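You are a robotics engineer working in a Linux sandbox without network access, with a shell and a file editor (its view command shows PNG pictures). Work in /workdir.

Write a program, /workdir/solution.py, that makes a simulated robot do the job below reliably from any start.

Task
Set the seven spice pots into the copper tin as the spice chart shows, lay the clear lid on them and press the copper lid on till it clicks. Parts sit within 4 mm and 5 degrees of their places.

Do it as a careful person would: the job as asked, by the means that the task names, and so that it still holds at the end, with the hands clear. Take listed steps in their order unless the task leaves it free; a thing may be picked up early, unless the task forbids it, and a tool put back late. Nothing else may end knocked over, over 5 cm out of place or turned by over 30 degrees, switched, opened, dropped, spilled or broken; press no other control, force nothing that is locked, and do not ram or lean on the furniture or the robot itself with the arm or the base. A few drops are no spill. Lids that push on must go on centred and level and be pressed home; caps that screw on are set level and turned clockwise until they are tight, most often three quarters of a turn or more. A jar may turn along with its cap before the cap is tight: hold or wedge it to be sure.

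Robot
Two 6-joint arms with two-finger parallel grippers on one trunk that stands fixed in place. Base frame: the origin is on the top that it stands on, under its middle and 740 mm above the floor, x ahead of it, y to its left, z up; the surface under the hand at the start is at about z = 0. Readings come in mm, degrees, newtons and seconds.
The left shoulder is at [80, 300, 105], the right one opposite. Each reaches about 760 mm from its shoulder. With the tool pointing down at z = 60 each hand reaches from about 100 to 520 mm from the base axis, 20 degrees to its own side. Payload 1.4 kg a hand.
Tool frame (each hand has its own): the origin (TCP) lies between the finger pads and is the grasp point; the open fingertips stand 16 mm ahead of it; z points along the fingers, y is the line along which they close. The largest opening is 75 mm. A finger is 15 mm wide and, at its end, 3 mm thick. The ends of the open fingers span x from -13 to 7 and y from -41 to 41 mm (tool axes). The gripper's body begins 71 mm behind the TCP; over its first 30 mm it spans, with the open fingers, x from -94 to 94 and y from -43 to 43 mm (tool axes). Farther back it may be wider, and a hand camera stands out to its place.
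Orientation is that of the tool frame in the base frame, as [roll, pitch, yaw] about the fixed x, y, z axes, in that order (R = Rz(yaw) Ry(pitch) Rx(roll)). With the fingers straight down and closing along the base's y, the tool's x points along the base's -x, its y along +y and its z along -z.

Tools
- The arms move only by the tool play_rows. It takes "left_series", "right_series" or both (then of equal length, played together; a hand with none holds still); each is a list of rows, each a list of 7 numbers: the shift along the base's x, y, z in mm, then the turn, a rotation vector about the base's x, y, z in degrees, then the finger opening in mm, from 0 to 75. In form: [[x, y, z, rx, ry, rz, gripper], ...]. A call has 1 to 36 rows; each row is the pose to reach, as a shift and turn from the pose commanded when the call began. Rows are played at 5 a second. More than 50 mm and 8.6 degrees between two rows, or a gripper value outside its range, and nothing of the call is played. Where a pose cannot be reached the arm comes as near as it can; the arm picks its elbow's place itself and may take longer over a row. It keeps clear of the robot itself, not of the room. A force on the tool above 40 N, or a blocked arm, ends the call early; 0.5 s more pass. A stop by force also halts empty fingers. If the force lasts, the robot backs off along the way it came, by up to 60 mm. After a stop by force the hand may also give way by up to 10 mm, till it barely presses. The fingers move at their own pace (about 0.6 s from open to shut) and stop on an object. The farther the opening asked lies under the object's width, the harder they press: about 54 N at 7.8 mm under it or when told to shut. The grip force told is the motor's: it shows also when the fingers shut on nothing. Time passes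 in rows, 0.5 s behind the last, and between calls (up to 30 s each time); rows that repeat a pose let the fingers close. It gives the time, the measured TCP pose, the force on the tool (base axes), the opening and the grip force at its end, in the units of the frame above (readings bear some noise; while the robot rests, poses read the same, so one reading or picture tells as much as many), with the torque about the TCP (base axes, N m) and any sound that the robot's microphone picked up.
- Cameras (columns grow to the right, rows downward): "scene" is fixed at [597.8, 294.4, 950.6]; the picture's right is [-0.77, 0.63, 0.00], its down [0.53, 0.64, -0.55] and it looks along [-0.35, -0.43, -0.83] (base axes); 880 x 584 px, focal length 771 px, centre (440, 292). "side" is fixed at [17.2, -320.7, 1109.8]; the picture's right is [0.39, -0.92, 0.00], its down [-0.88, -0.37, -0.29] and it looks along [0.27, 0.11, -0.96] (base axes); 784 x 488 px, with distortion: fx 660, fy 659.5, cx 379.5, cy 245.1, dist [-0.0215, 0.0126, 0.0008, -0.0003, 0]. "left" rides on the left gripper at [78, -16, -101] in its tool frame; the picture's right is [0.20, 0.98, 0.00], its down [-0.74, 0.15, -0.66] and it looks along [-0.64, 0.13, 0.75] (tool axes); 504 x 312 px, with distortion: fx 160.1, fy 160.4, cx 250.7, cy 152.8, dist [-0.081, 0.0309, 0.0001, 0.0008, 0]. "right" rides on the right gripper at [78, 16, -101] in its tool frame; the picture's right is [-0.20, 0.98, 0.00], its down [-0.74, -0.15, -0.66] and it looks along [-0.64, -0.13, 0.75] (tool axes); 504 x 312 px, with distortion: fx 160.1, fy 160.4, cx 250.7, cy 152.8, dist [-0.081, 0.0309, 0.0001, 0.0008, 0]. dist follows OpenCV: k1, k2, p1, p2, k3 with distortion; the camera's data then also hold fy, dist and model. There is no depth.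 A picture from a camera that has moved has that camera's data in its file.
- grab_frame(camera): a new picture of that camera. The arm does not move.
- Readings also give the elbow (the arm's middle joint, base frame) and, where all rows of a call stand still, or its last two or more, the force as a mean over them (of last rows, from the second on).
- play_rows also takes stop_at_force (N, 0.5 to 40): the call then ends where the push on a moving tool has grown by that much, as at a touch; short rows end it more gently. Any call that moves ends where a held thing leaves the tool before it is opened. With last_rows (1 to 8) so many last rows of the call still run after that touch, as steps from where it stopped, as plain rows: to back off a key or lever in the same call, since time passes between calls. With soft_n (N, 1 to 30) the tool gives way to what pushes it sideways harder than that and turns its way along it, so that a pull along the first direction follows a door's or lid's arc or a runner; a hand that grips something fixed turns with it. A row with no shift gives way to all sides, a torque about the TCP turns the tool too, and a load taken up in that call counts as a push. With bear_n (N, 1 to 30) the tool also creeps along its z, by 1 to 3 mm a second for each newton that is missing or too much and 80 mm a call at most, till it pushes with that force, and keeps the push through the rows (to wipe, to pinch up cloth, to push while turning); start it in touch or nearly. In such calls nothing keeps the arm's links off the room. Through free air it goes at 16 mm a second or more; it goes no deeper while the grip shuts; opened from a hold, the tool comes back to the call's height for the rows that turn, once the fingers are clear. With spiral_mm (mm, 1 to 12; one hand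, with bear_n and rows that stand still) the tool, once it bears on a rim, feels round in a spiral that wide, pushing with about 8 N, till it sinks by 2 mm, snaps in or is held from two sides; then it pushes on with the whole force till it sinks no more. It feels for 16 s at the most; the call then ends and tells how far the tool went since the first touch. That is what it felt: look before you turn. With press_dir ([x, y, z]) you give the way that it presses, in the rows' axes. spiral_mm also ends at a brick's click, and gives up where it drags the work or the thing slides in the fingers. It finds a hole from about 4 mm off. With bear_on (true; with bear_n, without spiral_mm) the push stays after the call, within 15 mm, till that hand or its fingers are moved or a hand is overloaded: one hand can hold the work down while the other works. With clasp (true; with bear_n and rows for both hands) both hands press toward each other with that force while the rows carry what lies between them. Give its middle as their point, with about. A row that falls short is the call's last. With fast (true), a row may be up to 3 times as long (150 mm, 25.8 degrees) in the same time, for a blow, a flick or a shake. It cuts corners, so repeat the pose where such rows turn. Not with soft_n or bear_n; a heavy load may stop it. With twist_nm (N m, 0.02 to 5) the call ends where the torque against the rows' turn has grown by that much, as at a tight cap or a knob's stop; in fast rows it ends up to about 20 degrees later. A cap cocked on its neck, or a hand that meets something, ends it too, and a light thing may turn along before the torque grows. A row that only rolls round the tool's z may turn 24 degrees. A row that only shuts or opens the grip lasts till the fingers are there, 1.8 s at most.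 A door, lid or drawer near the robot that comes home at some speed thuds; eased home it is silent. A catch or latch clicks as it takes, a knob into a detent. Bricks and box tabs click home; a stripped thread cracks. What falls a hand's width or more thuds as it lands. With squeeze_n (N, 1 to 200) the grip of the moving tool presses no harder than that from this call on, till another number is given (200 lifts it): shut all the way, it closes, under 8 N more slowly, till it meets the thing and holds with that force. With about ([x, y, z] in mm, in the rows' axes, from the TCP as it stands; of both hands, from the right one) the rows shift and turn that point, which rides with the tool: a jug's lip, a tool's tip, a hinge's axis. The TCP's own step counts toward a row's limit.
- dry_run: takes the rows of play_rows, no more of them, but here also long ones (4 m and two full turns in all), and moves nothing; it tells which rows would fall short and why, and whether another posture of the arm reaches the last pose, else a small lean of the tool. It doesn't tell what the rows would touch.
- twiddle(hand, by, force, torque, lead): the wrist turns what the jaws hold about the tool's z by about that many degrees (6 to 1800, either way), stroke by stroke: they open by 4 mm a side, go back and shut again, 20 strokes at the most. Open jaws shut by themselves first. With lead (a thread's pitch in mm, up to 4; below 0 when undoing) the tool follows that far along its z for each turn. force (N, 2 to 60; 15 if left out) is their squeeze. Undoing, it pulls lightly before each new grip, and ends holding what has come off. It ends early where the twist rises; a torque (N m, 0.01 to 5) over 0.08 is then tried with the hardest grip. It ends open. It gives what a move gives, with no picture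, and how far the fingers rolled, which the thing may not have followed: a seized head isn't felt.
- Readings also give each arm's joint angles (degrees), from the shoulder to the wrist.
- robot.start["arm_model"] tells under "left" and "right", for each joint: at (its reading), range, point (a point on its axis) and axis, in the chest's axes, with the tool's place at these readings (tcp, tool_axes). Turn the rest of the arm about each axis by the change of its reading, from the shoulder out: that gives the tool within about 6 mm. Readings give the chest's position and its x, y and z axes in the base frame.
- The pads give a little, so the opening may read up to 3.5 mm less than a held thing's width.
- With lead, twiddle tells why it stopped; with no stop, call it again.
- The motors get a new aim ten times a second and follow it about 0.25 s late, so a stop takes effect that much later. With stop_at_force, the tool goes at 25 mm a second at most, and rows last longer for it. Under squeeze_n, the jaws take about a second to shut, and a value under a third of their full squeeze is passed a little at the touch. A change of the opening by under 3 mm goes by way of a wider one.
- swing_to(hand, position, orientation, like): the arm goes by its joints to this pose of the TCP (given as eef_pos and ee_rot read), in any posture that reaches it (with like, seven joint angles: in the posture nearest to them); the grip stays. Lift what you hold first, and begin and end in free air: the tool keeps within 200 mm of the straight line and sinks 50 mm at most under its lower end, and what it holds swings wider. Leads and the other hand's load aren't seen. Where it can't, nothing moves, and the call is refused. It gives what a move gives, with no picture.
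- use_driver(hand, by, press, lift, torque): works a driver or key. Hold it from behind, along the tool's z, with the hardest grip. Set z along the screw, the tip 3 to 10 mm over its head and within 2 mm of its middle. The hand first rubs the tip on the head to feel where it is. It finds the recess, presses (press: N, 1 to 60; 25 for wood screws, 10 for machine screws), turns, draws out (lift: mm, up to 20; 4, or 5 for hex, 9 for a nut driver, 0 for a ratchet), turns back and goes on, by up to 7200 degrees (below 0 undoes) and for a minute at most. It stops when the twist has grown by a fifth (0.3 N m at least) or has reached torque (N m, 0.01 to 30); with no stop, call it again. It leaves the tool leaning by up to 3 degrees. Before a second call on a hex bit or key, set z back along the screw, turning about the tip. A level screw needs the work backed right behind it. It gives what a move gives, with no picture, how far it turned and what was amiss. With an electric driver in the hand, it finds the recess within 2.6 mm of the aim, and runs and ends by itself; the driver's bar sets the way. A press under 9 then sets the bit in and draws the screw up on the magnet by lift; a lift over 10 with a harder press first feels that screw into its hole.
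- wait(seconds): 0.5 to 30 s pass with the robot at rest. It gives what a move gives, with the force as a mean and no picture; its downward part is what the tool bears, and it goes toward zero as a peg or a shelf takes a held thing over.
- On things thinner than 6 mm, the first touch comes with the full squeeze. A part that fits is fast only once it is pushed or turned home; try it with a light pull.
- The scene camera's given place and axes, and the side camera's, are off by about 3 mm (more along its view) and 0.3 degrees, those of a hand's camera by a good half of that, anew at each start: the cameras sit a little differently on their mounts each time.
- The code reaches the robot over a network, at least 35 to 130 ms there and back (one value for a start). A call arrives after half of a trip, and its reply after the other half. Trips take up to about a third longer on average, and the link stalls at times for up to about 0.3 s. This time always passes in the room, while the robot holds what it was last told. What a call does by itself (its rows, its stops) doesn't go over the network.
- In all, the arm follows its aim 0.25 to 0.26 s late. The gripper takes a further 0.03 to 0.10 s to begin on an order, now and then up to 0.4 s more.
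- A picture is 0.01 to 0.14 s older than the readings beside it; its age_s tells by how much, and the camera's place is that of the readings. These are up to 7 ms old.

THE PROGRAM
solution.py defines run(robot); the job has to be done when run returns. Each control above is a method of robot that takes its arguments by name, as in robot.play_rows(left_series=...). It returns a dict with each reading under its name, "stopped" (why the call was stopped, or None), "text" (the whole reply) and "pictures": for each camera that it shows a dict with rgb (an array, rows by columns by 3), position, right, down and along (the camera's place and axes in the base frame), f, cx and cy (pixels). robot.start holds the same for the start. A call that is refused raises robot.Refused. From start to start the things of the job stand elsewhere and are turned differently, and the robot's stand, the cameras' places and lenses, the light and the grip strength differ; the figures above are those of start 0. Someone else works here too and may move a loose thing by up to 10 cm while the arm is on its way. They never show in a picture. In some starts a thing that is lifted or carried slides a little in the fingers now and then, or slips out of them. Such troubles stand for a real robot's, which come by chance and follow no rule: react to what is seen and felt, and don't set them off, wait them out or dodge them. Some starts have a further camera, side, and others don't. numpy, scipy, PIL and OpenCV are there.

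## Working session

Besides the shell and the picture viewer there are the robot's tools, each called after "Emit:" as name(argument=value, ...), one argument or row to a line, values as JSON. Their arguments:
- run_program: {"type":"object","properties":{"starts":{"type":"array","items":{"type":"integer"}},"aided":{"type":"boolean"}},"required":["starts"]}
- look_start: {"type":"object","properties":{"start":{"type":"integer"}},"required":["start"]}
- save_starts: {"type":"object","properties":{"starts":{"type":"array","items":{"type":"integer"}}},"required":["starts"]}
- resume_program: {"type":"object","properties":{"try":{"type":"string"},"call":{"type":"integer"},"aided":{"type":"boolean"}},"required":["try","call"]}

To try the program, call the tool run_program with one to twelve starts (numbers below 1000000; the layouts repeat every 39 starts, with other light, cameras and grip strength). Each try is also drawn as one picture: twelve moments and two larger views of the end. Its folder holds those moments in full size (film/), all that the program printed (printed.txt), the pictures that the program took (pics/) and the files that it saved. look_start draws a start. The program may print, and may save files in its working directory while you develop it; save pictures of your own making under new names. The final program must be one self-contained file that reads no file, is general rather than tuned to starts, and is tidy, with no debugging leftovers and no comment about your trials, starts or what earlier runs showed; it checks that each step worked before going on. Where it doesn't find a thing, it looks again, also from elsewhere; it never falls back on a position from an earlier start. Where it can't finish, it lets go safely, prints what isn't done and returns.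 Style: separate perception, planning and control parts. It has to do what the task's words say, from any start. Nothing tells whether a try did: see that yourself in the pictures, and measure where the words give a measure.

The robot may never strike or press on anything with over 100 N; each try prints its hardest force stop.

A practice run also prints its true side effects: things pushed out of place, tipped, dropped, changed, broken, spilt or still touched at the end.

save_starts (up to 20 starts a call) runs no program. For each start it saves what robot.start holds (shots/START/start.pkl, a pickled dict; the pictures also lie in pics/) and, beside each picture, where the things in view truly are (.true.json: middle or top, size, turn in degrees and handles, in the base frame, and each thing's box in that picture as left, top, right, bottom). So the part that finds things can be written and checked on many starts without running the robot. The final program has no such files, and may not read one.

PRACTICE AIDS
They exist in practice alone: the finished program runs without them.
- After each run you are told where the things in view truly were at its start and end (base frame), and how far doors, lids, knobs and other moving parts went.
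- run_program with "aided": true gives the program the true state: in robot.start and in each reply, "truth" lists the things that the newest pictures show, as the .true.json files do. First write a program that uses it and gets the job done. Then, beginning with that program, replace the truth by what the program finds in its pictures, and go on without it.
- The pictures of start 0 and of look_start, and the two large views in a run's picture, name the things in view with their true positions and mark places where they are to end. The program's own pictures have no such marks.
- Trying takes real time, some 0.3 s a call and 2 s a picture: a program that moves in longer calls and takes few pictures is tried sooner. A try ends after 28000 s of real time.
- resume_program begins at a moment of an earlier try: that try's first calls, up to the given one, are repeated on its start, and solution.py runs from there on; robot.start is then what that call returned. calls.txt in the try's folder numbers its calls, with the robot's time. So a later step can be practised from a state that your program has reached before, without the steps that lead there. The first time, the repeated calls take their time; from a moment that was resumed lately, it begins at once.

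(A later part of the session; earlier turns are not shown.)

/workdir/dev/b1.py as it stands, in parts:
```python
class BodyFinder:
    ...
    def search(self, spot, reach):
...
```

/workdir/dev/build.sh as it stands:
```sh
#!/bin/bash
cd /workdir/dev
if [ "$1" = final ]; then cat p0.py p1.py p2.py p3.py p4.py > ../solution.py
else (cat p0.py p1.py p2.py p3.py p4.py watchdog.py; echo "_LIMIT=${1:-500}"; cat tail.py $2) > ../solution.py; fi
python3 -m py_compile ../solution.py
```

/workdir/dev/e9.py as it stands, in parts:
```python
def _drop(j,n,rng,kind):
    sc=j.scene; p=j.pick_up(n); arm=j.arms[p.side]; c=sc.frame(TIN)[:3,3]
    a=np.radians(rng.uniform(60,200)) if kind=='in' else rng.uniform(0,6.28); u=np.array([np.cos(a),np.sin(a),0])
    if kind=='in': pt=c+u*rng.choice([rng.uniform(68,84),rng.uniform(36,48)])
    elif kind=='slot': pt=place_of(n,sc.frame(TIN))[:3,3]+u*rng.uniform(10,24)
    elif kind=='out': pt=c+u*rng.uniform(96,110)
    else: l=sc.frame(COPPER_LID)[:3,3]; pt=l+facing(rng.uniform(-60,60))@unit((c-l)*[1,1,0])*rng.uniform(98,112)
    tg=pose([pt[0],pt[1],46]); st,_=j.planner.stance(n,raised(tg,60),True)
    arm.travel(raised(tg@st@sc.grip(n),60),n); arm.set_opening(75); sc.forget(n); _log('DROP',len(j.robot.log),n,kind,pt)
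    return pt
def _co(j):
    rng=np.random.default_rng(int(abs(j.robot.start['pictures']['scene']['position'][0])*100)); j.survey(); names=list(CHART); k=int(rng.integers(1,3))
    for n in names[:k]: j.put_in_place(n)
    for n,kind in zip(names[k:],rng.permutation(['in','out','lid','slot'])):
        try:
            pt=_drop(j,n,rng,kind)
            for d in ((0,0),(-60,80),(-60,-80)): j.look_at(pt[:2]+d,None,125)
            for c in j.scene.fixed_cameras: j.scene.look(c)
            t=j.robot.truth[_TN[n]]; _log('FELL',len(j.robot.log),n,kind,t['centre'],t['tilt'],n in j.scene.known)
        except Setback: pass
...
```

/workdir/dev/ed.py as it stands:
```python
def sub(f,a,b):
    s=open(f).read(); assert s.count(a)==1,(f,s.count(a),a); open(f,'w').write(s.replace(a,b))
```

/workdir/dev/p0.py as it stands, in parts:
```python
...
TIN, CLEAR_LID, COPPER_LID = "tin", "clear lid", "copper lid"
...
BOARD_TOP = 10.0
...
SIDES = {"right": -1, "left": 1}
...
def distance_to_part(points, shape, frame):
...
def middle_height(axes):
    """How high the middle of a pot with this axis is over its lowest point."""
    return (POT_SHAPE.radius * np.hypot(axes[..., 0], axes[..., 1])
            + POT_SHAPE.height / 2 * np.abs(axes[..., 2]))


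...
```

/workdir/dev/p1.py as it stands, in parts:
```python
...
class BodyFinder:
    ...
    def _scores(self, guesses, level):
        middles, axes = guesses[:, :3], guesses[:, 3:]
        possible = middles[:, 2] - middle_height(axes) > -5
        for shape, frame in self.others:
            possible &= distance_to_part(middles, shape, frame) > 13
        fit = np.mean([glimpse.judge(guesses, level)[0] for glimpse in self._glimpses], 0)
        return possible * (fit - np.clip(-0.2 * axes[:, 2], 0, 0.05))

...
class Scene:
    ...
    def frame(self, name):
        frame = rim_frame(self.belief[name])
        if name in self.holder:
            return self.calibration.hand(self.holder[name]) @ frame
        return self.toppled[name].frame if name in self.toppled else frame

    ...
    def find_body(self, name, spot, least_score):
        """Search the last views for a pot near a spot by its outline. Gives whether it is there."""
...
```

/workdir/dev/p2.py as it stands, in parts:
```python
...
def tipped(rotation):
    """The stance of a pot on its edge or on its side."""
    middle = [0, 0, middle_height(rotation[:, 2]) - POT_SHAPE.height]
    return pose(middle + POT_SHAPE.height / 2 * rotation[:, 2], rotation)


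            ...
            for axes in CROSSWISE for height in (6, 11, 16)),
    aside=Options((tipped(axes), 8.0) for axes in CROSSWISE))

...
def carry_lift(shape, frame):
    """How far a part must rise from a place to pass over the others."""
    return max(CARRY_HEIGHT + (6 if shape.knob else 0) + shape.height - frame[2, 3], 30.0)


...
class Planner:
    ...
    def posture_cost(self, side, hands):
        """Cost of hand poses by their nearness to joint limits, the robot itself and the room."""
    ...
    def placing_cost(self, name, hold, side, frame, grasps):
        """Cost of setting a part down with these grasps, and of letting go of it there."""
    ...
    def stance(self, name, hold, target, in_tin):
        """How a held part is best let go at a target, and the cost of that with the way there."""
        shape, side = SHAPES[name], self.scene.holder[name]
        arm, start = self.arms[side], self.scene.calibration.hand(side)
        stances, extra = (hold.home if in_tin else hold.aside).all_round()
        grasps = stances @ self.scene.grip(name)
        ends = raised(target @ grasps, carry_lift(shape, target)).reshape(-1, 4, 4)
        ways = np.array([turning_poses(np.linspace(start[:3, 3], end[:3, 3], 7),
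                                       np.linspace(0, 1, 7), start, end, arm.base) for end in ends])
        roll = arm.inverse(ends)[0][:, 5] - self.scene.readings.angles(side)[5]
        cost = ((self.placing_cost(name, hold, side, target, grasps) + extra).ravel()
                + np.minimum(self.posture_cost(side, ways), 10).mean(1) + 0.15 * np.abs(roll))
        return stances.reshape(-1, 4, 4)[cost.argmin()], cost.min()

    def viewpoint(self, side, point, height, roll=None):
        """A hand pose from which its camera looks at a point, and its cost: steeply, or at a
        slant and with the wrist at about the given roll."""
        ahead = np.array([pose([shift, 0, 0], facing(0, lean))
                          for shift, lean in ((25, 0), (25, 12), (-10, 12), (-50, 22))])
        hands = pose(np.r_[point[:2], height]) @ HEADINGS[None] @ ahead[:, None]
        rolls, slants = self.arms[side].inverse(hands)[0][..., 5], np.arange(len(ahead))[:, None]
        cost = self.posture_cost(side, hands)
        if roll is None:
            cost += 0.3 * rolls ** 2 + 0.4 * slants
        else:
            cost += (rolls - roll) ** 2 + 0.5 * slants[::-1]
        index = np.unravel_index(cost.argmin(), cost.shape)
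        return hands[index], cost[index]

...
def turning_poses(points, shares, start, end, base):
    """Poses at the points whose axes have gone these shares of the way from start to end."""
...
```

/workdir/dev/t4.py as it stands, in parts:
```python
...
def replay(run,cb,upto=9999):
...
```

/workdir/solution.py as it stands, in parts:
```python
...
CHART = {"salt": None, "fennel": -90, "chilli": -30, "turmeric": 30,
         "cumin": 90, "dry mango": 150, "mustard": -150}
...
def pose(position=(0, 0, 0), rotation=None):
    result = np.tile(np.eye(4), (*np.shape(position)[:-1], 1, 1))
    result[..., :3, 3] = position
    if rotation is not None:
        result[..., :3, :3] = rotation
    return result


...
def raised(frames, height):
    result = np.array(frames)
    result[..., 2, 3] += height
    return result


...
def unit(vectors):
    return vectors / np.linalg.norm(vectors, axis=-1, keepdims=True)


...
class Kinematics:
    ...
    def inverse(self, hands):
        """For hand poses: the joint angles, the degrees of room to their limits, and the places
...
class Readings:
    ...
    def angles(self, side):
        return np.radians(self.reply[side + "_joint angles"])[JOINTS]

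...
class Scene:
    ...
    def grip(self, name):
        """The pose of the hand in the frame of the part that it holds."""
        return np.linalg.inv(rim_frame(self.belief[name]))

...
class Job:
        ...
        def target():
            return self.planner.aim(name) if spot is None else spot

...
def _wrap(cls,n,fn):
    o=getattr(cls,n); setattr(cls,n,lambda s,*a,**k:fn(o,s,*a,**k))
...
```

```bash
cd /workdir/dev; pkill -f t24.py; python3 - <<'E'
from ed import sub
sub('p2.py','(tipped(axes), 8.0)','(tipped(axes), 15.0)')
s=open('p2.py').read(); a=s.index("        grasps = stances @ self.scene.grip(name)"); b=s.index('    def viewpoint')
s=s[:a]+'''        grasps = stances @ self.scene.grip(name)
        open_end_away = 1 + stances[..., :2, 2] @ unit(target[:2, 3] - arm.base)
        cost = (self.placing_cost(name, hold, side, target, grasps) + extra
                + np.where(stances[..., 2, 2] < 0.5, open_end_away ** 2, 0))
        usable = np.isfinite(cost)
        if not usable.any():
            return pose(), np.inf
        ends = raised(target @ grasps[usable], carry_lift(shape, target))
        ways = np.array([turning_poses(np.linspace(start[:3, 3], end[:3, 3], 7),
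                                       np.linspace(0, 1, 7), start, end, arm.base) for end in ends])
        roll = arm.inverse(ends)[0][:, 5] - self.scene.readings.angles(side)[5]
        cost = cost[usable] + 0.15 * np.abs(roll)
        cost += np.minimum(self.posture_cost(side, ways), 10).mean(1)
        return stances[usable][cost.argmin()], cost.min()

'''+s[b:]
open('p2.py','w').write(s)
s=open('e9.py').read(); s=s[:s.index('def _co(j)')]+'''_PLANNED={}
def _pip(o,j,n):
    if not _PLANNED:
        rng=_PLANNED['rng']=np.random.default_rng(int(abs(j.robot.start['pictures']['scene']['position'][0])*100))
        for m,kind in zip(rng.permutation(list(CHART))[:2],rng.permutation(['in','out','lid','slot'])): _PLANNED[str(m)]=str(kind)
    if n in _PLANNED:
        try: _drop(j,n,_PLANNED['rng'],_PLANNED.pop(n))
        except Setback: pass
    return o(j,n)
_wrap(Job,'put_in_place',_pip)
'''
open('e10.py','w').write(s.replace('stance(n,raised','stance(n,j.hold,raised'))
E
./build.sh 900 e10.py; python3 -m pyflakes ../solution.py 2>/dev/null | head; awk 'length>100' p?.py; cat t8.py | head -40
```

```text
from t4 import *
G={}; ev=[]; big={}
for run in sys.argv[1:]:
    K=[set()]
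    def cb(i,c,sc,seen,T,pic):
        ev.extend(f'{run}-{n[:3]}@{i}' for n in K[0]-sc.known); K[0]=set(sc.known)
        if c not in SIDES or TIN not in seen or i<24: return
        hd=sc.calibration.hand(c); cam=hd@sc.calibration.camera_in_hand(c)[0]; v=unit((sc.frame(TIN)-cam)[:2,3]); over=level_gap(hd,sc.frame(TIN))<100
        for n in CHART:
            if n in sc.known and TN[n] in T and (n in seen or n in sc.holder):
                e=centre(sc,n)-centre(sc,TIN)-np.subtract(T[TN[n]]['centre'],T[TN[TIN]]['centre'])
                if np.linalg.norm(centre(sc,n)[:2]-centre(sc,TIN)[:2])<80 and np.abs(e).max()<9: G.setdefault(('held' if n in sc.holder else 'over' if over else 'far ')+(' salt' if n=='salt' else ' rest'),[]).append(np.r_[e,e[:2]@v])
                if np.linalg.norm(centre(sc,n)[:2]-centre(sc,TIN)[:2])<80 and np.hypot(*e[:2])>2.4: big.setdefault(run+n[:3],[]).append(f'{i}:{np.hypot(*e[:2]):.1f}')
    sc=replay(run,cb)
np.set_printoptions(precision=2)
print(os.environ.get('R1'),os.environ.get('R2'),os.environ.get('P1'),*[f'\n  {k} n{len(v)} rms {np.sqrt(np.square(v)[:,:2].sum(1).mean()):.2f} p99 {np.percentile(np.linalg.norm(np.array(v)[:,:2],axis=1),99):.1f} mean xyz,view {np.mean(v,0)}' for k,v in sorted(G.items())],'\n',ev)

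for k,v in big.items(): print(k,len(v),*v[:8])
```

```bash
cd /workdir/dev; cat rep.py | head -50; export OMP_NUM_THREADS=1; cat > t25.py <<'E'
from t4 import *
def cb(i,c,sc,seen,T,pic):
    if i>=240: print(i,TIN in seen,sc.belief[TIN][:3],sc.frame(CLEAR_LID)[:3,3])
replay('30_64',cb,300)
E
(timeout 100 python3 t25.py > /tmp/a.txt 2>&1 &); cat > t26.py <<'E'
from t4 import *
def cb(i,c,sc,seen,T,pic):
    if i>=70 and c in SIDES:
        if 'fennel' not in sc.known: t=time.time(); print(i,sc.find_body('fennel',np.array([378,-61]),0.3),time.time()-t)
        if sc.toppled: b=sc.toppled['fennel']; print(i,seen,b._best,b.score)
replay('29_31',cb,85)
E
timeout 100 python3 t26.py; sleep 8; cat /tmp/a.txt
```

```text
import glob,pickle,cv2,numpy as np
def rundir(n): a=str(n).split("_"); return glob.glob(f"/workdir/runs/{int(a[0]):03d}_start"+(a[1] if len(a)>1 else "*"))[0]
def picmap(n):
    d=rundir(n); calls=[int(l.split()[0]) for l in open(d+'/calls.txt') if 'grab_frame' in l]
    pics=sorted((f for f in glob.glob(d+'/pics/*.png') if '/000_' not in f),key=lambda f:int(f.split('/')[-1].split('_')[0]))
    return dict(zip(calls,pics))
def loadrun(n):
    start,log=pickle.load(open(rundir(n)+'/log.pkl','rb')); pm=picmap(n)
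    for i,(k,kw,o) in enumerate(log):
        if k=='grab_frame': o['pictures'][kw['camera']]['rgb']=cv2.imread(pm[i+1])[...,::-1]
    return start,log
71 True 8.746937274932861
71 {'clear lid', 'chilli'} [[522.3 -25.6  69.6   0.9   0.3  -0.4]] 0.38910682553717596
73 {'fennel', 'tin', 'clear lid', 'dry mango', 'chilli', 'cumin'} [[522.3 -25.6  69.6   0.9   0.3  -0.4]] 0.38910682553717596
77 {'fennel', 'chilli', 'tin'} [[522.3 -25.6  69.6   0.9   0.3  -0.4]] 0.38910682553717596
80 {'fennel', 'chilli', 'tin'} [[522.3 -25.6  69.6   0.9   0.3  -0.4]] 0.38910682553717596
85 {'fennel', 'chilli', 'tin', 'salt'} [[522.3 -25.6  69.6   0.9   0.3  -0.4]] 0.38910682553717596
240 True [ 286.2 -103.2   55.9] [370.9 164.1  13.7]
242 True [ 286.5 -103.1   55.8] [371.  164.1  13.7]
245 False [ 286.5 -103.1   55.8] [371.1 164.2  13.7]
248 False [ 286.5 -103.1   55.8] [371.3 164.5  13.7]
253 False [ 286.5 -103.1   55.8] [369.7 164.8  77.9]
255 True [ 286.4 -103.1   55.8] [ 289.3 -104.3   83.8]
258 True [ 286.4 -103.1   55.9] [ 286.1 -100.9   64.5]
261 True [ 286.3 -103.1   55.9] [ 286.  -102.6   58. ]
266 True [ 286.4 -103.    55.8] [ 286.5 -102.6   55.2]
269 True [ 286.5 -102.9   55.8] [ 286.  -102.7   54.9]
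272 True [ 286.5 -102.8   55.8] [ 285.8 -102.6   55. ]
277 True [ 286.5 -102.8   55.8] [ 285.  -103.2   85. ]
279 True [ 286.5 -102.8   55.8] [ 288.3 -104.3   84. ]
280 True [ 286.5 -102.9   55.8] [ 288.3 -104.3   84.1]
283 True [ 286.5 -102.8   55.8] [ 290.8 -104.2   61.3]
286 True [ 286.5 -102.8   55.8] [ 290.2 -104.6   58.1]
293 True [ 285.6 -102.8   55.8] [ 289.1 -104.1   58.8]
295 True [ 285.7 -102.9   55.8] [ 289.1 -104.    58.9]
298 True [ 285.7 -102.9   55.8] [ 289.1 -104.    58.8]
```

```bash
cd /workdir/dev; python3 - <<'E'
from ed import sub
sub('p1.py','''        possible = middles[:, 2] - middle_height(axes) > -5
        for shape, frame in self.others:
            possible &= distance_to_part(middles, shape, frame) > 13
''','''        lowest, nearest = middles[:, 2] - middle_height(axes), np.inf
        for shape, frame in self.others:
            nearest = np.minimum(nearest, distance_to_part(middles, shape, frame))
        possible = (lowest > -5) & (nearest > 13) & ((lowest < BOARD_TOP + 9) | (nearest < 36))
''')
E
./build.sh 900 e10.py
```

```text
(no output)
```

Emit:
run_program(
  starts=[1,4,8,12,14,20,25,31,33,38],
  aided=true,
)

```text
start 1: the program ran to its end; ended at 449 s after 342 calls; force stops 0; side effects: none; picture: runs/031_start1/film.png
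truly, at the start (base frame, mm): copper spice tin middle [178.0, -13.0, 33.0], turned 95.0 degrees; salt pot middle [337.0, 18.0, 28.0], turned -168.0 degrees; turmeric pot middle [446.0, -51.0, 28.0], turned -170.0 degrees; chilli pot middle [427.0, -131.0, 28.0], turned 95.0 degrees; fennel pot middle [133.0, 177.0, 18.0], turned 95.0 degrees; mustard pot middle [124.0, -166.0, 18.0], turned 177.0 degrees; dry mango pot middle [255.0, 176.0, 28.0], turned -13.0 degrees; cumin pot middle [185.0, -257.0, 28.0], turned 145.0 degrees; clear inner lid middle [275.0, 345.0, 19.0], turned 64.0 degrees; copper window lid middle [387.0, -310.0, 32.0], turned 75.0 degrees; saffron napkin middle [596.0, 391.0, 18.0], its own corners [[677.0, 476.0, 1.0], [582.0, 444.0, 1.0], [526.0, 393.0, 1.0], [648.0, 309.0, 2.0]], 30% lying open; red checked tea towel middle [409.0, -545.0, 27.0], its own corners [[535.0, -581.0, 5.0], [433.0, -544.0, 1.0], [270.0, -505.0, 3.0], [407.0, -472.0, 1.0]], 18% lying open; teak board middle [330.0, 0.0, 5.0], turned -90.0 degrees; spice chart middle [612.0, 10.0, 133.0], turned -90.0 degrees
truly, at the end (base frame, mm): copper spice tin middle [178.0, -13.0, 33.0], turned 94.0 degrees; salt pot middle [178.0, -12.0, 32.0], turned -150.0 degrees; turmeric pot middle [229.0, 16.0, 32.0], turned -97.0 degrees; chilli pot middle [230.0, -41.0, 32.0], turned -61.0 degrees; fennel pot middle [179.0, -70.0, 32.0], turned 77.0 degrees; mustard pot middle [127.0, -43.0, 32.0], turned 177.0 degrees; dry mango pot middle [128.0, 16.0, 32.0], turned -27.0 degrees; cumin pot middle [179.0, 44.0, 32.0], turned -102.0 degrees; clear inner lid middle [178.0, -14.0, 59.0], turned -13.0 degrees; copper window lid middle [178.0, -13.0, 69.0], turned 142.0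 degrees; red checked tea towel middle [409.0, -545.0, 27.0], its own corners [[535.0, -581.0, 5.0], [433.0, -544.0, 1.0], [270.0, -505.0, 3.0], [407.0, -472.0, 1.0]], 18% lying open; teak board middle [330.0, 0.0, 5.0], turned -90.0 degrees; saffron napkin middle [596.0, 391.0, 18.0], its own corners [[677.0, 476.0, 1.0], [582.0, 444.0, 1.0], [526.0, 393.0, 1.0], [648.0, 309.0, 2.0]], 30% lying open; spice chart middle [612.0, 10.0, 133.0], turned -90.0 degrees
real 505 cpu 66

start 4: the program ran to its end; ended at 591 s after 413 calls; force stops 0; side effects: none; picture: runs/031_start4/film.png
truly, at the start (base frame, mm): copper spice tin middle [290.0, 0.0, 33.0], turned -90.0 degrees; salt pot middle [142.0, -32.0, 24.0], turned -92.0 degrees; turmeric pot middle [361.0, 138.0, 28.0], turned 170.0 degrees; chilli pot middle [195.0, -148.0, 28.0], turned -147.0 degrees; fennel pot middle [194.0, 178.0, 28.0], turned 83.0 degrees; mustard pot middle [148.0, -244.0, 25.0], turned 129.0 degrees; dry mango pot middle [288.0, 150.0, 28.0], turned -90.0 degrees; cumin pot middle [470.0, 47.0, 28.0], turned -85.0 degrees; clear inner lid middle [241.0, 357.0, 19.0], turned 162.0 degrees; copper window lid middle [384.0, -304.0, 32.0], turned -96.0 degrees; saffron napkin middle [596.0, 391.0, 18.0], its own corners [[677.0, 476.0, 1.0], [582.0, 444.0, 1.0], [526.0, 393.0, 1.0], [648.0, 309.0, 2.0]], 30% lying open; red checked tea towel middle [409.0, -545.0, 27.0], its own corners [[535.0, -581.0, 5.0], [433.0, -544.0, 1.0], [270.0, -505.0, 3.0], [407.0, -472.0, 1.0]], 18% lying open; teak board middle [330.0, 0.0, 5.0], turned -90.0 degrees; spice chart middle [624.0, -13.0, 133.0], turned -90.0 degrees
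truly, at the end (base frame, mm): copper spice tin middle [290.0, 0.0, 33.0], turned -90.0 degrees; salt pot middle [291.0, 0.0, 32.0], turned -115.0 degrees; turmeric pot middle [342.0, 27.0, 32.0], turned 170.0 degrees; chilli pot middle [340.0, -30.0, 32.0], turned -129.0 degrees; fennel pot middle [290.0, -59.0, 32.0], turned 149.0 degrees; mustard pot middle [239.0, -29.0, 32.0], turned 52.0 degrees; dry mango pot middle [240.0, 30.0, 32.0], turned 14.0 degrees; cumin pot middle [290.0, 59.0, 32.0], turned -74.0 degrees; clear inner lid middle [290.0, -1.0, 59.0], turned 90.0 degrees; copper window lid middle [290.0, 0.0, 69.0], turned -23.0 degrees; red checked tea towel middle [409.0, -545.0, 27.0], its own corners [[535.0, -581.0, 5.0], [433.0, -544.0, 1.0], [270.0, -505.0, 3.0], [407.0, -472.0, 1.0]], 18% lying open; teak board middle [330.0, 0.0, 5.0], turned -90.0 degrees; saffron napkin middle [596.0, 391.0, 18.0], its own corners [[677.0, 476.0, 1.0], [582.0, 444.0, 1.0], [526.0, 393.0, 1.0], [648.0, 309.0, 2.0]], 30% lying open
real 667 cpu 110

start 8: the program ran to its end; ended at 654 s after 455 calls; force stops 0; side effects: none; picture: runs/031_start8/film.png
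truly, at the start (base frame, mm): copper spice tin middle [290.0, 100.0, 33.0], turned -90.0 degrees; salt pot middle [173.0, -168.0, 28.0], turned -96.0 degrees; turmeric pot middle [433.0, 168.0, 28.0], turned 169.0 degrees; chilli pot middle [469.0, -48.0, 28.0], turned -176.0 degrees; fennel pot middle [110.0, 145.0, 18.0], turned 28.0 degrees; mustard pot middle [114.0, -14.0, 18.0], turned 143.0 degrees; dry mango pot middle [242.0, 264.0, 28.0], turned 35.0 degrees; cumin pot middle [205.0, -39.0, 28.0], turned 169.0 degrees; clear inner lid middle [303.0, 439.0, 19.0], turned 83.0 degrees; copper window lid middle [324.0, -205.0, 32.0], turned -94.0 degrees; red checked tea towel middle [409.0, -445.0, 27.0], its own corners [[535.0, -481.0, 5.0], [433.0, -444.0, 1.0], [270.0, -405.0, 3.0], [407.0, -372.0, 1.0]], 18% lying open; teak board middle [330.0, 100.0, 5.0], turned -90.0 degrees; saffron napkin middle [596.0, 491.0, 18.0], its own corners [[677.0, 576.0, 1.0], [582.0, 544.0, 1.0], [526.0, 493.0, 1.0], [648.0, 409.0, 2.0]], 30% lying open; spice chart middle [624.0, 77.0, 133.0], turned -90.0 degrees
truly, at the end (base frame, mm): copper spice tin middle [290.0, 100.0, 33.0], turned -90.0 degrees; salt pot middle [289.0, 100.0, 32.0], turned -59.0 degrees; turmeric pot middle [341.0, 130.0, 32.0], turned -35.0 degrees; chilli pot middle [341.0, 71.0, 32.0], turned 178.0 degrees; fennel pot middle [289.0, 42.0, 32.0], turned 101.0 degrees; mustard pot middle [239.0, 71.0, 32.0], turned 5.0 degrees; dry mango pot middle [240.0, 130.0, 32.0], turned 138.0 degrees; cumin pot middle [291.0, 159.0, 32.0], turned 148.0 degrees; clear inner lid middle [290.0, 99.0, 59.0], turned 12.0 degrees; copper window lid middle [290.0, 100.0, 69.0], turned -15.0 degrees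; red checked tea towel middle [409.0, -445.0, 27.0], its own corners [[535.0, -481.0, 5.0], [433.0, -444.0, 1.0], [270.0, -405.0, 3.0], [407.0, -372.0, 1.0]], 18% lying open; teak board middle [330.0, 100.0, 5.0], turned -90.0 degrees; saffron napkin middle [596.0, 491.0, 18.0], its own corners [[677.0, 576.0, 1.0], [582.0, 544.0, 1.0], [526.0, 493.0, 1.0], [648.0, 409.0, 2.0]], 30% lying open
real 685 cpu 110

start 12: the program did not end by itself; ended at 815 s after 465 calls; force stops 0; side effects: spice tin is still touched; mustard pot is still touched; picture: runs/031_start12/film.png
truly, at the start (base frame, mm): copper spice tin middle [290.0, 0.0, 33.0], turned -90.0 degrees; salt pot middle [433.0, 25.0, 28.0], turned 6.0 degrees; turmeric pot middle [341.0, 148.0, 28.0], turned 88.0 degrees; chilli pot middle [452.0, -239.0, 28.0], turned -3.0 degrees; fennel pot middle [445.0, 161.0, 28.0], turned 92.0 degrees; mustard pot middle [116.0, -78.0, 18.0], turned -64.0 degrees; dry mango pot middle [211.0, 146.0, 28.0], turned 162.0 degrees; cumin pot middle [372.0, -150.0, 28.0], turned -90.0 degrees; clear inner lid middle [319.0, 374.0, 19.0], turned 149.0 degrees; copper window lid middle [233.0, -315.0, 32.0], turned 180.0 degrees; saffron napkin middle [596.0, 391.0, 18.0], its own corners [[677.0, 476.0, 1.0], [582.0, 444.0, 1.0], [526.0, 393.0, 1.0], [648.0, 309.0, 2.0]], 30% lying open; red checked tea towel middle [409.0, -545.0, 27.0], its own corners [[535.0, -581.0, 5.0], [433.0, -544.0, 1.0], [270.0, -505.0, 3.0], [407.0, -472.0, 1.0]], 18% lying open; teak board middle [330.0, 0.0, 5.0], turned -90.0 degrees; spice chart middle [610.0, 0.0, 133.0], turned -90.0 degrees
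truly, at the end (base frame, mm): copper spice tin middle [290.0, 4.0, 33.0], turned -89.0 degrees; salt pot middle [292.0, 5.0, 32.0], turned 19.0 degrees; turmeric pot middle [341.0, 33.0, 32.0], turned 89.0 degrees; chilli pot middle [341.0, -24.0, 32.0], turned 64.0 degrees; fennel pot middle [290.0, -52.0, 32.0], turned 93.0 degrees; mustard pot middle [385.0, -204.0, 48.0], turned -157.0 degrees; dry mango pot middle [239.0, 34.0, 32.0], turned -66.0 degrees; cumin pot middle [290.0, 63.0, 32.0], turned 75.0 degrees; clear inner lid middle [319.0, 374.0, 19.0], turned 149.0 degrees; copper window lid middle [233.0, -315.0, 32.0], turned 180.0 degrees; teak board middle [330.0, 0.0, 5.0], turned -90.0 degrees; spice chart middle [610.0, 0.0, 133.0], turned -90.0 degrees; red checked tea towel middle [409.0, -545.0, 27.0], its own corners [[535.0, -581.0, 5.0], [433.0, -544.0, 1.0], [270.0, -505.0, 3.0], [407.0, -472.0, 1.0]], 18% lying open; saffron napkin middle [596.0, 391.0, 18.0], its own corners [[677.0, 476.0, 1.0], [582.0, 444.0, 1.0], [526.0, 393.0, 1.0], [648.0, 309.0, 2.0]], 30% lying open
salt: it is no longer under the hand
cumin: the fingers did not get down to it
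mustard: it slipped out of the fingers

start 14: the program ran to its end; ended at 501 s after 385 calls; force stops 0; side effects: none; picture: runs/031_start14/film.png
truly, at the start (base frame, mm): copper spice tin middle [290.0, 0.0, 33.0], turned -90.0 degrees; salt pot middle [345.0, -162.0, 28.0], turned 169.0 degrees; turmeric pot middle [436.0, 98.0, 28.0], turned -71.0 degrees; chilli pot middle [463.0, -223.0, 28.0], turned -106.0 degrees; fennel pot middle [111.0, -27.0, 18.0], turned -179.0 degrees; mustard pot middle [137.0, -171.0, 23.0], turned -110.0 degrees; dry mango pot middle [185.0, 140.0, 28.0], turned -5.0 degrees; cumin pot middle [449.0, -116.0, 28.0], turned -38.0 degrees; clear inner lid middle [310.0, 384.0, 19.0], turned -76.0 degrees; copper window lid middle [310.0, -305.0, 32.0], turned -90.0 degrees; saffron napkin middle [596.0, 391.0, 18.0], its own corners [[677.0, 476.0, 1.0], [582.0, 444.0, 1.0], [526.0, 393.0, 1.0], [648.0, 309.0, 2.0]], 30% lying open; red checked tea towel middle [409.0, -545.0, 27.0], its own corners [[535.0, -581.0, 5.0], [433.0, -544.0, 1.0], [270.0, -505.0, 3.0], [407.0, -472.0, 1.0]], 18% lying open; teak board middle [330.0, 0.0, 5.0], turned -90.0 degrees; spice chart middle [614.0, 26.0, 133.0], turned -91.0 degrees
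truly, at the end (base frame, mm): copper spice tin middle [290.0, 0.0, 33.0], turned -90.0 degrees; salt pot middle [290.0, 0.0, 32.0], turned -165.0 degrees; turmeric pot middle [340.0, 29.0, 32.0], turned -138.0 degrees; chilli pot middle [341.0, -30.0, 32.0], turned -52.0 degrees; fennel pot middle [290.0, -58.0, 32.0], turned 72.0 degrees; mustard pot middle [240.0, -28.0, 32.0], turned 92.0 degrees; dry mango pot middle [240.0, 31.0, 32.0], turned 112.0 degrees; cumin pot middle [290.0, 58.0, 32.0], turned 118.0 degrees; clear inner lid middle [289.0, -1.0, 59.0], turned -148.0 degrees; copper window lid middle [290.0, 0.0, 69.0], turned -24.0 degrees; red checked tea towel middle [409.0, -545.0, 27.0], its own corners [[535.0, -581.0, 5.0], [433.0, -544.0, 1.0], [270.0, -505.0, 3.0], [407.0, -472.0, 1.0]], 18% lying open; teak board middle [330.0, 0.0, 5.0], turned -90.0 degrees; saffron napkin middle [596.0, 391.0, 18.0], its own corners [[677.0, 476.0, 1.0], [582.0, 444.0, 1.0], [526.0, 393.0, 1.0], [648.0, 309.0, 2.0]], 30% lying open; spice chart middle [614.0, 26.0, 133.0], turned -91.0 degrees
salt: it slipped out of the fingers
salt: it slipped out of the fingers
real 510 cpu 40

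start 20: the program ran to its end; ended at 765 s after 662 calls; force stops 0; side effects: none; picture: runs/031_start20/film.png
truly, at the start (base frame, mm): copper spice tin middle [274.0, -88.0, 33.0], turned -91.0 degrees; salt pot middle [416.0, -119.0, 28.0], turned -73.0 degrees; turmeric pot middle [112.0, -91.0, 18.0], turned 82.0 degrees; chilli pot middle [445.0, -208.0, 28.0], turned 76.0 degrees; fennel pot middle [377.0, 76.0, 28.0], turned -175.0 degrees; mustard pot middle [112.0, 47.0, 18.0], turned 123.0 degrees; dry mango pot middle [314.0, -272.0, 28.0], turned -106.0 degrees; cumin pot middle [195.0, -367.0, 28.0], turned -43.0 degrees; clear inner lid middle [308.0, 287.0, 19.0], turned 159.0 degrees; copper window lid middle [391.0, -425.0, 32.0], turned -89.0 degrees; saffron napkin middle [595.0, 292.0, 18.0], its own corners [[679.0, 376.0, 1.0], [582.0, 344.0, 1.0], [517.0, 292.0, 1.0], [646.0, 208.0, 3.0]], 29% lying open; teak board middle [314.0, -88.0, 5.0], turned -91.0 degrees; spice chart middle [611.0, -64.0, 133.0], turned -93.0 degrees; red checked tea towel middle [409.0, -645.0, 27.0], its own corners [[535.0, -681.0, 5.0], [433.0, -644.0, 1.0], [270.0, -605.0, 3.0], [407.0, -572.0, 1.0]], 18% lying open
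truly, at the end (base frame, mm): copper spice tin middle [255.0, -168.0, 33.0], turned -133.0 degrees; salt pot middle [252.0, -110.0, 32.0], turned -84.0 degrees; turmeric pot middle [307.0, -140.0, 32.0], turned 118.0 degrees; chilli pot middle [306.0, -198.0, 32.0], turned 175.0 degrees; fennel pot middle [204.0, -139.0, 32.0], turned 171.0 degrees; mustard pot middle [112.0, 47.0, 18.0], turned 123.0 degrees; dry mango pot middle [314.0, -274.0, 28.0], turned -108.0 degrees; cumin pot middle [203.0, -40.0, 28.0], turned -125.0 degrees; clear inner lid middle [308.0, 287.0, 19.0], turned 159.0 degrees; copper window lid middle [391.0, -425.0, 32.0], turned -89.0 degrees; red checked tea towel middle [409.0, -645.0, 27.0], its own corners [[535.0, -681.0, 5.0], [433.0, -644.0, 1.0], [270.0, -605.0, 3.0], [407.0, -572.0, 1.0]], 18% lying open; saffron napkin middle [595.0, 292.0, 18.0], its own corners [[679.0, 376.0, 1.0], [582.0, 344.0, 1.0], [517.0, 292.0, 1.0], [646.0, 208.0, 3.0]], 29% lying open; teak board middle [314.0, -88.0, 5.0], turned -91.0 degrees
chilli: it slipped out of the fingers
cumin: it does not go into its place
cumin: it does not go into its place
cumin: it does not go into its place
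cumin: it does not go into its place
()
           ~~~~~~~~~~~~^^
    nap()
    ~~~^^
       ~~~~~~~~~~~~~^^^^^^^^^^^^^^^^^^^^
  File "solution.py", line 2075, in _boom
    def _boom(*a): raise SystemExit('WATCHDOG')
                   ^^^^^^^^^^^^^^^^^^^^^^^^^^^^
SystemExit: WATCHDOG

real 915 cpu 138

start 25: the program ran to its end; ended at 648 s after 444 calls; force stops 0; side effects: none; picture: runs/031_start25/film.png
truly, at the start (base frame, mm): copper spice tin middle [290.0, -100.0, 33.0], turned -90.0 degrees; salt pot middle [288.0, -250.0, 28.0], turned -90.0 degrees; turmeric pot middle [119.0, -28.0, 18.0], turned 10.0 degrees; chilli pot middle [442.0, -119.0, 28.0], turned 52.0 degrees; fennel pot middle [423.0, -27.0, 28.0], turned -98.0 degrees; mustard pot middle [358.0, -233.0, 28.0], turned 94.0 degrees; dry mango pot middle [182.0, 124.0, 28.0], turned -177.0 degrees; cumin pot middle [459.0, -393.0, 28.0], turned -38.0 degrees; clear inner lid middle [374.0, 168.0, 19.0], turned 149.0 degrees; copper window lid middle [310.0, -405.0, 32.0], turned -90.0 degrees; saffron napkin middle [596.0, 291.0, 18.0], its own corners [[677.0, 376.0, 1.0], [582.0, 344.0, 1.0], [526.0, 293.0, 1.0], [648.0, 209.0, 2.0]], 30% lying open; teak board middle [330.0, -100.0, 5.0], turned -90.0 degrees; spice chart middle [618.0, -107.0, 133.0], turned -88.0 degrees; red checked tea towel middle [409.0, -645.0, 27.0], its own corners [[535.0, -681.0, 5.0], [433.0, -644.0, 1.0], [270.0, -605.0, 3.0], [407.0, -572.0, 1.0]], 18% lying open
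truly, at the end (base frame, mm): copper spice tin middle [290.0, -100.0, 33.0], turned -90.0 degrees; salt pot middle [291.0, -100.0, 32.0], turned 45.0 degrees; turmeric pot middle [341.0, -71.0, 32.0], turned -98.0 degrees; chilli pot middle [341.0, -128.0, 32.0], turned 94.0 degrees; fennel pot middle [291.0, -158.0, 32.0], turned -48.0 degrees; mustard pot middle [238.0, -129.0, 32.0], turned -157.0 degrees; dry mango pot middle [241.0, -71.0, 32.0], turned -39.0 degrees; cumin pot middle [290.0, -43.0, 32.0], turned 166.0 degrees; clear inner lid middle [290.0, -101.0, 59.0], turned 149.0 degrees; copper window lid middle [290.0, -100.0, 69.0], turned -24.0 degrees; red checked tea towel middle [409.0, -645.0, 27.0], its own corners [[535.0, -681.0, 5.0], [433.0, -644.0, 1.0], [270.0, -605.0, 3.0], [407.0, -572.0, 1.0]], 18% lying open; saffron napkin middle [596.0, 291.0, 18.0], its own corners [[677.0, 376.0, 1.0], [582.0, 344.0, 1.0], [526.0, 293.0, 1.0], [648.0, 209.0, 2.0]], 30% lying open; teak board middle [330.0, -100.0, 5.0], turned -90.0 degrees
real 703 cpu 105

start 31: the program ran to its end; ended at 385 s after 321 calls; force stops 0; side effects: none; picture: runs/031_start31/film.png
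truly, at the start (base frame, mm): copper spice tin middle [287.0, -112.0, 33.0], turned -90.0 degrees; salt pot middle [226.0, -243.0, 28.0], turned 176.0 degrees; turmeric pot middle [128.0, -152.0, 18.0], turned -46.0 degrees; chilli pot middle [462.0, -135.0, 28.0], turned 157.0 degrees; fennel pot middle [451.0, 57.0, 28.0], turned 124.0 degrees; mustard pot middle [193.0, -357.0, 28.0], turned 42.0 degrees; dry mango pot middle [215.0, 37.0, 28.0], turned -65.0 degrees; cumin pot middle [436.0, -230.0, 28.0], turned -110.0 degrees; clear inner lid middle [333.0, 253.0, 19.0], turned 126.0 degrees; copper window lid middle [388.0, -447.0, 32.0], turned 99.0 degrees; saffron napkin middle [595.0, 291.0, 17.0], its own corners [[678.0, 376.0, 1.0], [582.0, 344.0, 1.0], [527.0, 293.0, 1.0], [649.0, 209.0, 3.0]], 29% lying open; teak board middle [327.0, -112.0, 5.0], turned -90.0 degrees; spice chart middle [616.0, -81.0, 133.0], turned -91.0 degrees; red checked tea towel middle [409.0, -645.0, 27.0], its own corners [[535.0, -681.0, 5.0], [433.0, -644.0, 1.0], [270.0, -605.0, 3.0], [407.0, -572.0, 1.0]], 18% lying open
truly, at the end (base frame, mm): copper spice tin middle [287.0, -112.0, 33.0], turned -90.0 degrees; salt pot middle [288.0, -111.0, 32.0], turned -161.0 degrees; turmeric pot middle [338.0, -82.0, 32.0], turned 8.0 degrees; chilli pot middle [338.0, -141.0, 32.0], turned -155.0 degrees; fennel pot middle [288.0, -171.0, 32.0], turned -158.0 degrees; mustard pot middle [236.0, -141.0, 32.0], turned 132.0 degrees; dry mango pot middle [237.0, -84.0, 32.0], turned -42.0 degrees; cumin pot middle [287.0, -54.0, 32.0], turned 77.0 degrees; clear inner lid middle [287.0, -113.0, 59.0], turned 72.0 degrees; copper window lid middle [287.0, -112.0, 69.0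], turned 165.0 degrees; red checked tea towel middle [409.0, -645.0, 27.0], its own corners [[535.0, -681.0, 5.0], [433.0, -644.0, 1.0], [270.0, -605.0, 3.0], [407.0, -572.0, 1.0]], 18% lying open; teak board middle [327.0, -112.0, 5.0], turned -90.0 degrees; saffron napkin middle [595.0, 291.0, 17.0], its own corners [[678.0, 376.0, 1.0], [582.0, 344.0, 1.0], [527.0, 293.0, 1.0], [649.0, 209.0, 3.0]], 29% lying open
real 404 cpu 30

start 33: the program ran to its end; ended at 476 s after 373 calls; force stops 0; side effects: none; picture: runs/031_start33/film.png
truly, at the start (base frame, mm): copper spice tin middle [282.0, -1.0, 33.0], turned -90.0 degrees; salt pot middle [120.0, -65.0, 18.0], turned -36.0 degrees; turmeric pot middle [416.0, 147.0, 28.0], turned 93.0 degrees; chilli pot middle [448.0, -36.0, 28.0], turned -14.0 degrees; fennel pot middle [126.0, 60.0, 18.0], turned -147.0 degrees; mustard pot middle [134.0, -214.0, 24.0], turned 69.0 degrees; dry mango pot middle [136.0, 170.0, 24.0], turned 60.0 degrees; cumin pot middle [452.0, -233.0, 28.0], turned 48.0 degrees; clear inner lid middle [268.0, 343.0, 19.0], turned 124.0 degrees; copper window lid middle [300.0, -307.0, 32.0], turned -90.0 degrees; saffron napkin middle [595.0, 391.0, 18.0], its own corners [[681.0, 476.0, 1.0], [582.0, 444.0, 1.0], [525.0, 391.0, 1.0], [648.0, 310.0, 3.0]], 29% lying open; red checked tea towel middle [409.0, -545.0, 27.0], its own corners [[535.0, -581.0, 5.0], [433.0, -544.0, 1.0], [270.0, -505.0, 3.0], [407.0, -472.0, 1.0]], 18% lying open; teak board middle [322.0, -2.0, 5.0], turned -90.0 degrees; spice chart middle [619.0, 0.0, 133.0], turned -88.0 degrees
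truly, at the end (base frame, mm): copper spice tin middle [282.0, -1.0, 33.0], turned -90.0 degrees; salt pot middle [283.0, -3.0, 32.0], turned -75.0 degrees; turmeric pot middle [333.0, 28.0, 32.0], turned 51.0 degrees; chilli pot middle [333.0, -31.0, 32.0], turned -8.0 degrees; fennel pot middle [283.0, -60.0, 32.0], turned 95.0 degrees; mustard pot middle [231.0, -30.0, 32.0], turned 85.0 degrees; dry mango pot middle [232.0, 29.0, 32.0], turned 173.0 degrees; cumin pot middle [282.0, 56.0, 32.0], turned -138.0 degrees; clear inner lid middle [282.0, -3.0, 59.0], turned 58.0 degrees; copper window lid middle [282.0, -1.0, 69.0], turned -18.0 degrees; red checked tea towel middle [409.0, -545.0, 27.0], its own corners [[535.0, -581.0, 5.0], [433.0, -544.0, 1.0], [270.0, -505.0, 3.0], [407.0, -472.0, 1.0]], 18% lying open; teak board middle [322.0, -2.0, 5.0], turned -90.0 degrees; saffron napkin middle [595.0, 391.0, 18.0], its own corners [[681.0, 476.0, 1.0], [582.0, 444.0, 1.0], [525.0, 391.0, 1.0], [648.0, 310.0, 3.0]], 29% lying open
salt: it is no longer under the hand
turmeric: it slipped out of the fingers
real 511 cpu 48

start 38: the program ran to its end; ended at 766 s after 445 calls; force stops 0; side effects: none; picture: runs/031_start38/film.png
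truly, at the start (base frame, mm): copper spice tin middle [290.0, 100.0, 33.0], turned -90.0 degrees; salt pot middle [465.0, -26.0, 28.0], turned -104.0 degrees; turmeric pot middle [132.0, 67.0, 18.0], turned 41.0 degrees; chilli pot middle [448.0, 122.0, 28.0], turned 54.0 degrees; fennel pot middle [123.0, 195.0, 18.0], turned 175.0 degrees; mustard pot middle [285.0, -55.0, 28.0], turned 74.0 degrees; dry mango pot middle [399.0, 251.0, 28.0], turned -56.0 degrees; cumin pot middle [146.0, -135.0, 24.0], turned -128.0 degrees; clear inner lid middle [235.0, 430.0, 19.0], turned 69.0 degrees; copper window lid middle [310.0, -205.0, 32.0], turned -90.0 degrees; red checked tea towel middle [409.0, -445.0, 27.0], its own corners [[535.0, -481.0, 5.0], [433.0, -444.0, 1.0], [270.0, -405.0, 3.0], [407.0, -372.0, 1.0]], 18% lying open; teak board middle [330.0, 100.0, 5.0], turned -90.0 degrees; saffron napkin middle [596.0, 491.0, 18.0], its own corners [[677.0, 576.0, 1.0], [582.0, 544.0, 1.0], [526.0, 493.0, 1.0], [648.0, 409.0, 2.0]], 30% lying open; spice chart middle [624.0, 96.0, 133.0], turned -90.0 degrees
truly, at the end (base frame, mm): copper spice tin middle [178.0, -154.0, 44.0], turned 95.0 degrees; salt pot middle [205.0, -40.0, 28.0], turned 30.0 degrees; turmeric pot middle [132.0, 67.0, 18.0], turned 41.0 degrees; chilli pot middle [448.0, 122.0, 28.0], turned 54.0 degrees; fennel pot middle [123.0, 195.0, 18.0], turned 175.0 degrees; mustard pot middle [287.0, -49.0, 28.0], turned 74.0 degrees; dry mango pot middle [399.0, 251.0, 28.0], turned -56.0 degrees; cumin pot middle [72.0, -103.0, 18.0], turned -124.0 degrees; clear inner lid middle [235.0, 430.0, 19.0], turned 69.0 degrees; copper window lid middle [290.0, -291.0, 32.0], turned -64.0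 degrees; red checked tea towel middle [409.0, -445.0, 27.0], its own corners [[535.0, -481.0, 5.0], [433.0, -444.0, 1.0], [269.0, -405.0, 1.0], [407.0, -372.0, 1.0]], 18% lying open; teak board middle [330.0, 100.0, 5.0], turned -90.0 degrees; saffron napkin middle [596.0, 491.0, 18.0], its own corners [[677.0, 576.0, 1.0], [582.0, 544.0, 1.0], [526.0, 493.0, 1.0], [648.0, 409.0, 2.0]], 30% lying open
salt: the fingers did not shut on it
salt: the fingers did not shut on it
Stopped, not found: tin. Not done: salt, fennel, chilli, turmeric, cumin, dry mango, mustard, clear lid, copper lid.
real 829 cpu 165
```

```bash
cd /workdir/dev; cat > ev2.py <<'E'
import sys,glob,re
for d in sorted(glob.glob(f'/workdir/runs/{int(sys.argv[1]):03d}_*')):
    if len(sys.argv)>2 and d.split('start')[-1] not in sys.argv[2:]: continue
    print('==',d.split('_')[-1]); last=''; via=False
    for l in open(d+'/log.txt'):
        m=re.match(r'  (\d+) ',l)
        if m: last=m[1]
        if l.startswith('PLAN'): via='via' in l
        c=lambda x:re.sub(r'\[ ','[',re.sub(' +',' ',x.strip()))
        if l.startswith('PLAN') and via or l.startswith(('SETB','DRY','PLAN none','DROP','SEARCH')): print(' ',last,c(l.split(' q [')[0].replace('SEARCH  BODY','S'))[:140])
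        elif l.startswith('STANCE') and via: print(' ',last,c(l.split('gaps')[0]),l.split()[-1])
        elif 'LOST' in l or ('NEW' in l and int(last)>30): print(' ',last,c(re.search(r'(LOST|NEW).*',l)[0])[:70])
        elif l.rstrip().endswith(("']",'"]')) and 'stop8' not in l and 'snap' not in l: print(' ',last,c(l[l.index(' F '):])[:100])
E
python3 ev2.py 31 1 4 8 25 14 31 33 | cut -c1-150
```

```text
== start1
  37 DROP 37 salt in [146.7 7.3 55.8]
  41 NEW salt [144. 7.3 50. 0. 0. ]
  194 DROP 194 dry mango lid [310.2 -236. 36.2]
  196 NEW dry mango [298. -227.3 50.7 2. -27.3]
  198 LOST {'dry mango'}
  202 NEW dry mango [295.3 -223.3 54.5 -23. 21.8]
  202 S dry mango [303.1 -231.6 40.5] ax [-0.5 0.4 0.8] tilt 39 s 0.95 [106, 74, 98, 99] ERR [0.8 -1.6 1.9] ttilt 40
  209 S dry mango [302.6 -230.8 39.5] ax [-0.5 0.4 0.8] tilt 39 s 0.92 [97, 73, 95, 100] ERR [0.2 -0.3 1. ] ttilt 40
  209 PLAN dry mango [294.3 -223.2 53.6 -28.3 25.9] right 54.6 cost 3.2 lean -25 open 75
  219 STANCE dry mango head -60 up 0 tip 0 0.0
  230 NEW dry mango [263.1 -199.8 46. -0. -0. ]
== start14
  49 SETBACK it slipped out of the fingers
  51 NEW salt [310.6 10.5 50. 0. -0. ]
  63 F [0.5, 1.2, 0.1] w 0.0 ['stopped in row 6 (right hand): the held thing left the tool']
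  65 SETBACK it slipped out of the fingers
  67 NEW salt [310.7 9.6 50. -0. -0. ]
  232 LOST {'dry mango'}
  232 SETBACK it is no longer under the hand
  235 NEW dry mango [275.1 162.8 46. 0. 0. ]
  297 F [-0.2, 2.1, -0.7] w 53.9 ['left hand out of reach, approached as far as the arm can: row 17 (row 1
  298 DROP 298 mustard lid [348.7 -201. 35.6]
  301 NEW mustard [300.3 -148.6 45.9 0. 0. ]
== start25
  38 DROP 38 salt out [359.5 -24.9 55.7]
  42 NEW salt [333. 28.8 46. -0. -0. ]
  44 LOST {'salt'}
  46 S salt [338.8 14.2 38.5] ax [-0.2 -0. 1. ] tilt 9 s 0.58 [45, 54, 59, 70] ERR [-2.8 5.4 1.8] ttilt 86
  49 LOST {'salt'}
  53 S salt [341.1 9.1 37.4] ax [-0.4 0.9 0.1] tilt 82 s 0.75 [104, 60, 33, 102] ERR [-0.6 0.4 0.7] ttilt 86
  53 PLAN salt [333. 25. 39.8 -37. 72.9] left 54.6 cost 4.1 lean -35 open 75
  66 STANCE salt head 42 up 0 tip 0 0.3
  77 NEW salt [263.6 64.2 46. -0. -0. ]
  120 DROP 120 fennel slot [284.5 -180.1 49.6]
  128 S fennel [286.7 -142.3 41.1] ax [0. 1. 0.1] tilt 86 s 0.56 [62, 40, 54, 66] ERR [-1. 2.3 0.5] ttilt 87
  135 S fennel [287.2 -144.5 40.1] ax [0.1 1. 0. ] tilt 88 s 0.64 [68, 54, 61, 72] ERR [-0.4 0.3 -0.5] ttilt 87
  135 PLAN fennel [288.2 -126.6 40.8 4.8 87.3] left 54.6 cost 4.3 lean -55 open 75
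  147 STANCE fennel head -156 up 6 tip 14 1.4
  158 NEW fennel [260.9 65.4 45.9 0. -0. ]
== start31
  36 DROP 36 salt in [308.2 -69.7 55.4]
  38 NEW salt [309.1 -68.8 50. 0. -0. ]
  237 SETBACK it is no longer under the hand
== start33
  5 LOST {'salt'}
  35 LOST {'salt'}
  35 SETBACK it is no longer under the hand
  42 NEW salt [62. -116.2 36. 0. 0. ]
  83 DROP 83 fennel out [374.8 -36.2 55.5]
  87 NEW fennel [358.4 -92.9 46. 0. -0. ]
  158 F [0.7, -0.5, -0.1] w 0.0 ['stopped in row 7 (left hand): the held thing left the tool']
  160 SETBACK it slipped out of the fingers
  162 NEW turmeric [437.1 145.5 45.9 0. -0. ]
  173 F [-1.1, 0.2, 0.4] w 0.0 ['stopped in row 7 (left hand): the held thing left the tool']
  175 SETBACK it slipped out of the fingers
  177 NEW turmeric [446.3 144.7 45.9 0. 0. ]
  267 PLAN mustard [124.9 -216.8 42.2 -15.9 1. ] right 55.6 cost 4.5 lean -12 open 75
  278 STANCE mustard head -12 up 0 tip 0 0.1
== start4
  217 DROP 217 dry mango out [357.3 80. 55.7]
  227 S dry mango [384.1 106.7 37.2] ax [0.7 0.7 0.1] tilt 85 s 0.74 [73, 84, 71, 64] ERR [-0.1 1.2 0.5] ttilt 87
  234 S dry mango [384.4 106.9 36.5] ax [0.7 0.7 0.1] tilt 84 s 0.75 [67, 83, 78, 71] ERR [0.3 1.5 -0.1] ttilt 87
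  234 PLAN dry mango [396.7 120. 38.3 57.3 61.2] left 54.6 cost 3.7 lean 55 open 75
  244 STANCE dry mango head 6 up 6 tip 14 0.5
  254 NEW dry mango [377.6 118. 46. -0. -0. ]
  283 PLAN mustard [137.6 -243.2 42.6 -19. 0.9] right 55.6 cost 6.6 lean -24 open 75
  297 DROP 297 mustard lid [423.1 -201.5 35.9]
  305 S mustard [426.7 -193.7 39.6] ax [0.3 0.6 0.7] tilt 42 s 0.77 [94, 78, 56, 77] ERR [3. 2.5 0.2] ttilt 42
  311 S mustard [427. -194.1 39.6] ax [0.3 0.6 0.7] tilt 42 s 0.76 [75, 74, 74, 81] ERR [3.3 2. 0.1] ttilt 42
  311 PLAN mustard [431.8 -183.1 53. 16.4 38. ] right 54.6 cost 3.4 lean 45 open 75
  322 STANCE mustard head 18 up 0 tip 0 0.3
  332 NEW mustard [432.6 -149.6 46. -0. 0. ]
== start8
  70 DROP 70 fennel slot [302.3 28.2 49.6]
  79 S fennel [295.4 57.7 40.8] ax [-0.2 1. 0. ] tilt 88 s 0.62 [61, 68, 71, 45] ERR [0.6 0.2 -0. ] ttilt 87
  86 S fennel [295. 58.1 40.6] ax [-0.2 1. 0.1] tilt 87 s 0.58 [48, 63, 65, 55] ERR [0.1 0.6 -0.2] ttilt 87
  86 PLAN fennel [291.2 75.6 41.7 -18. 84.2] left 54.6 cost 4.5 lean -55 open 75
  99 STANCE fennel head -168 up 6 tip 14 0.7
  110 NEW fennel [373.9 -42.5 45.9 0. -0. ]
  238 DROP 238 cumin out [192.5 147.6 55.7]
  244 NEW cumin [174.7 165.3 49.3 -15.1 19.5]
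  246 S cumin [184.7 158.1 37.9] ax [-0.7 0.5 0.5] tilt 63 s 0.98 [104, 85, 105, 98] ERR [0.4 -0.8 -1.8] ttilt 59
  252 S cumin [184. 160. 39.1] ax [-0.8 0.5 0.5] tilt 63 s 1.03 [105, 96, 103, 106] ERR [-0.2 1.1 -0.6] ttilt 59
  252 PLAN cumin [170.2 168.2 47.3 -53.7 31.9] left 54.6 cost 3.7 lean -45 open 75
  262 STANCE cumin head -168 up 6 tip 14 0.8
  276 NEW cumin [252.7 -33. 45.9 0. -0. ]
  278 LOST {'cumin'}
  281 NEW cumin [253.3 -33.5 45.9 0. -0. ]
```

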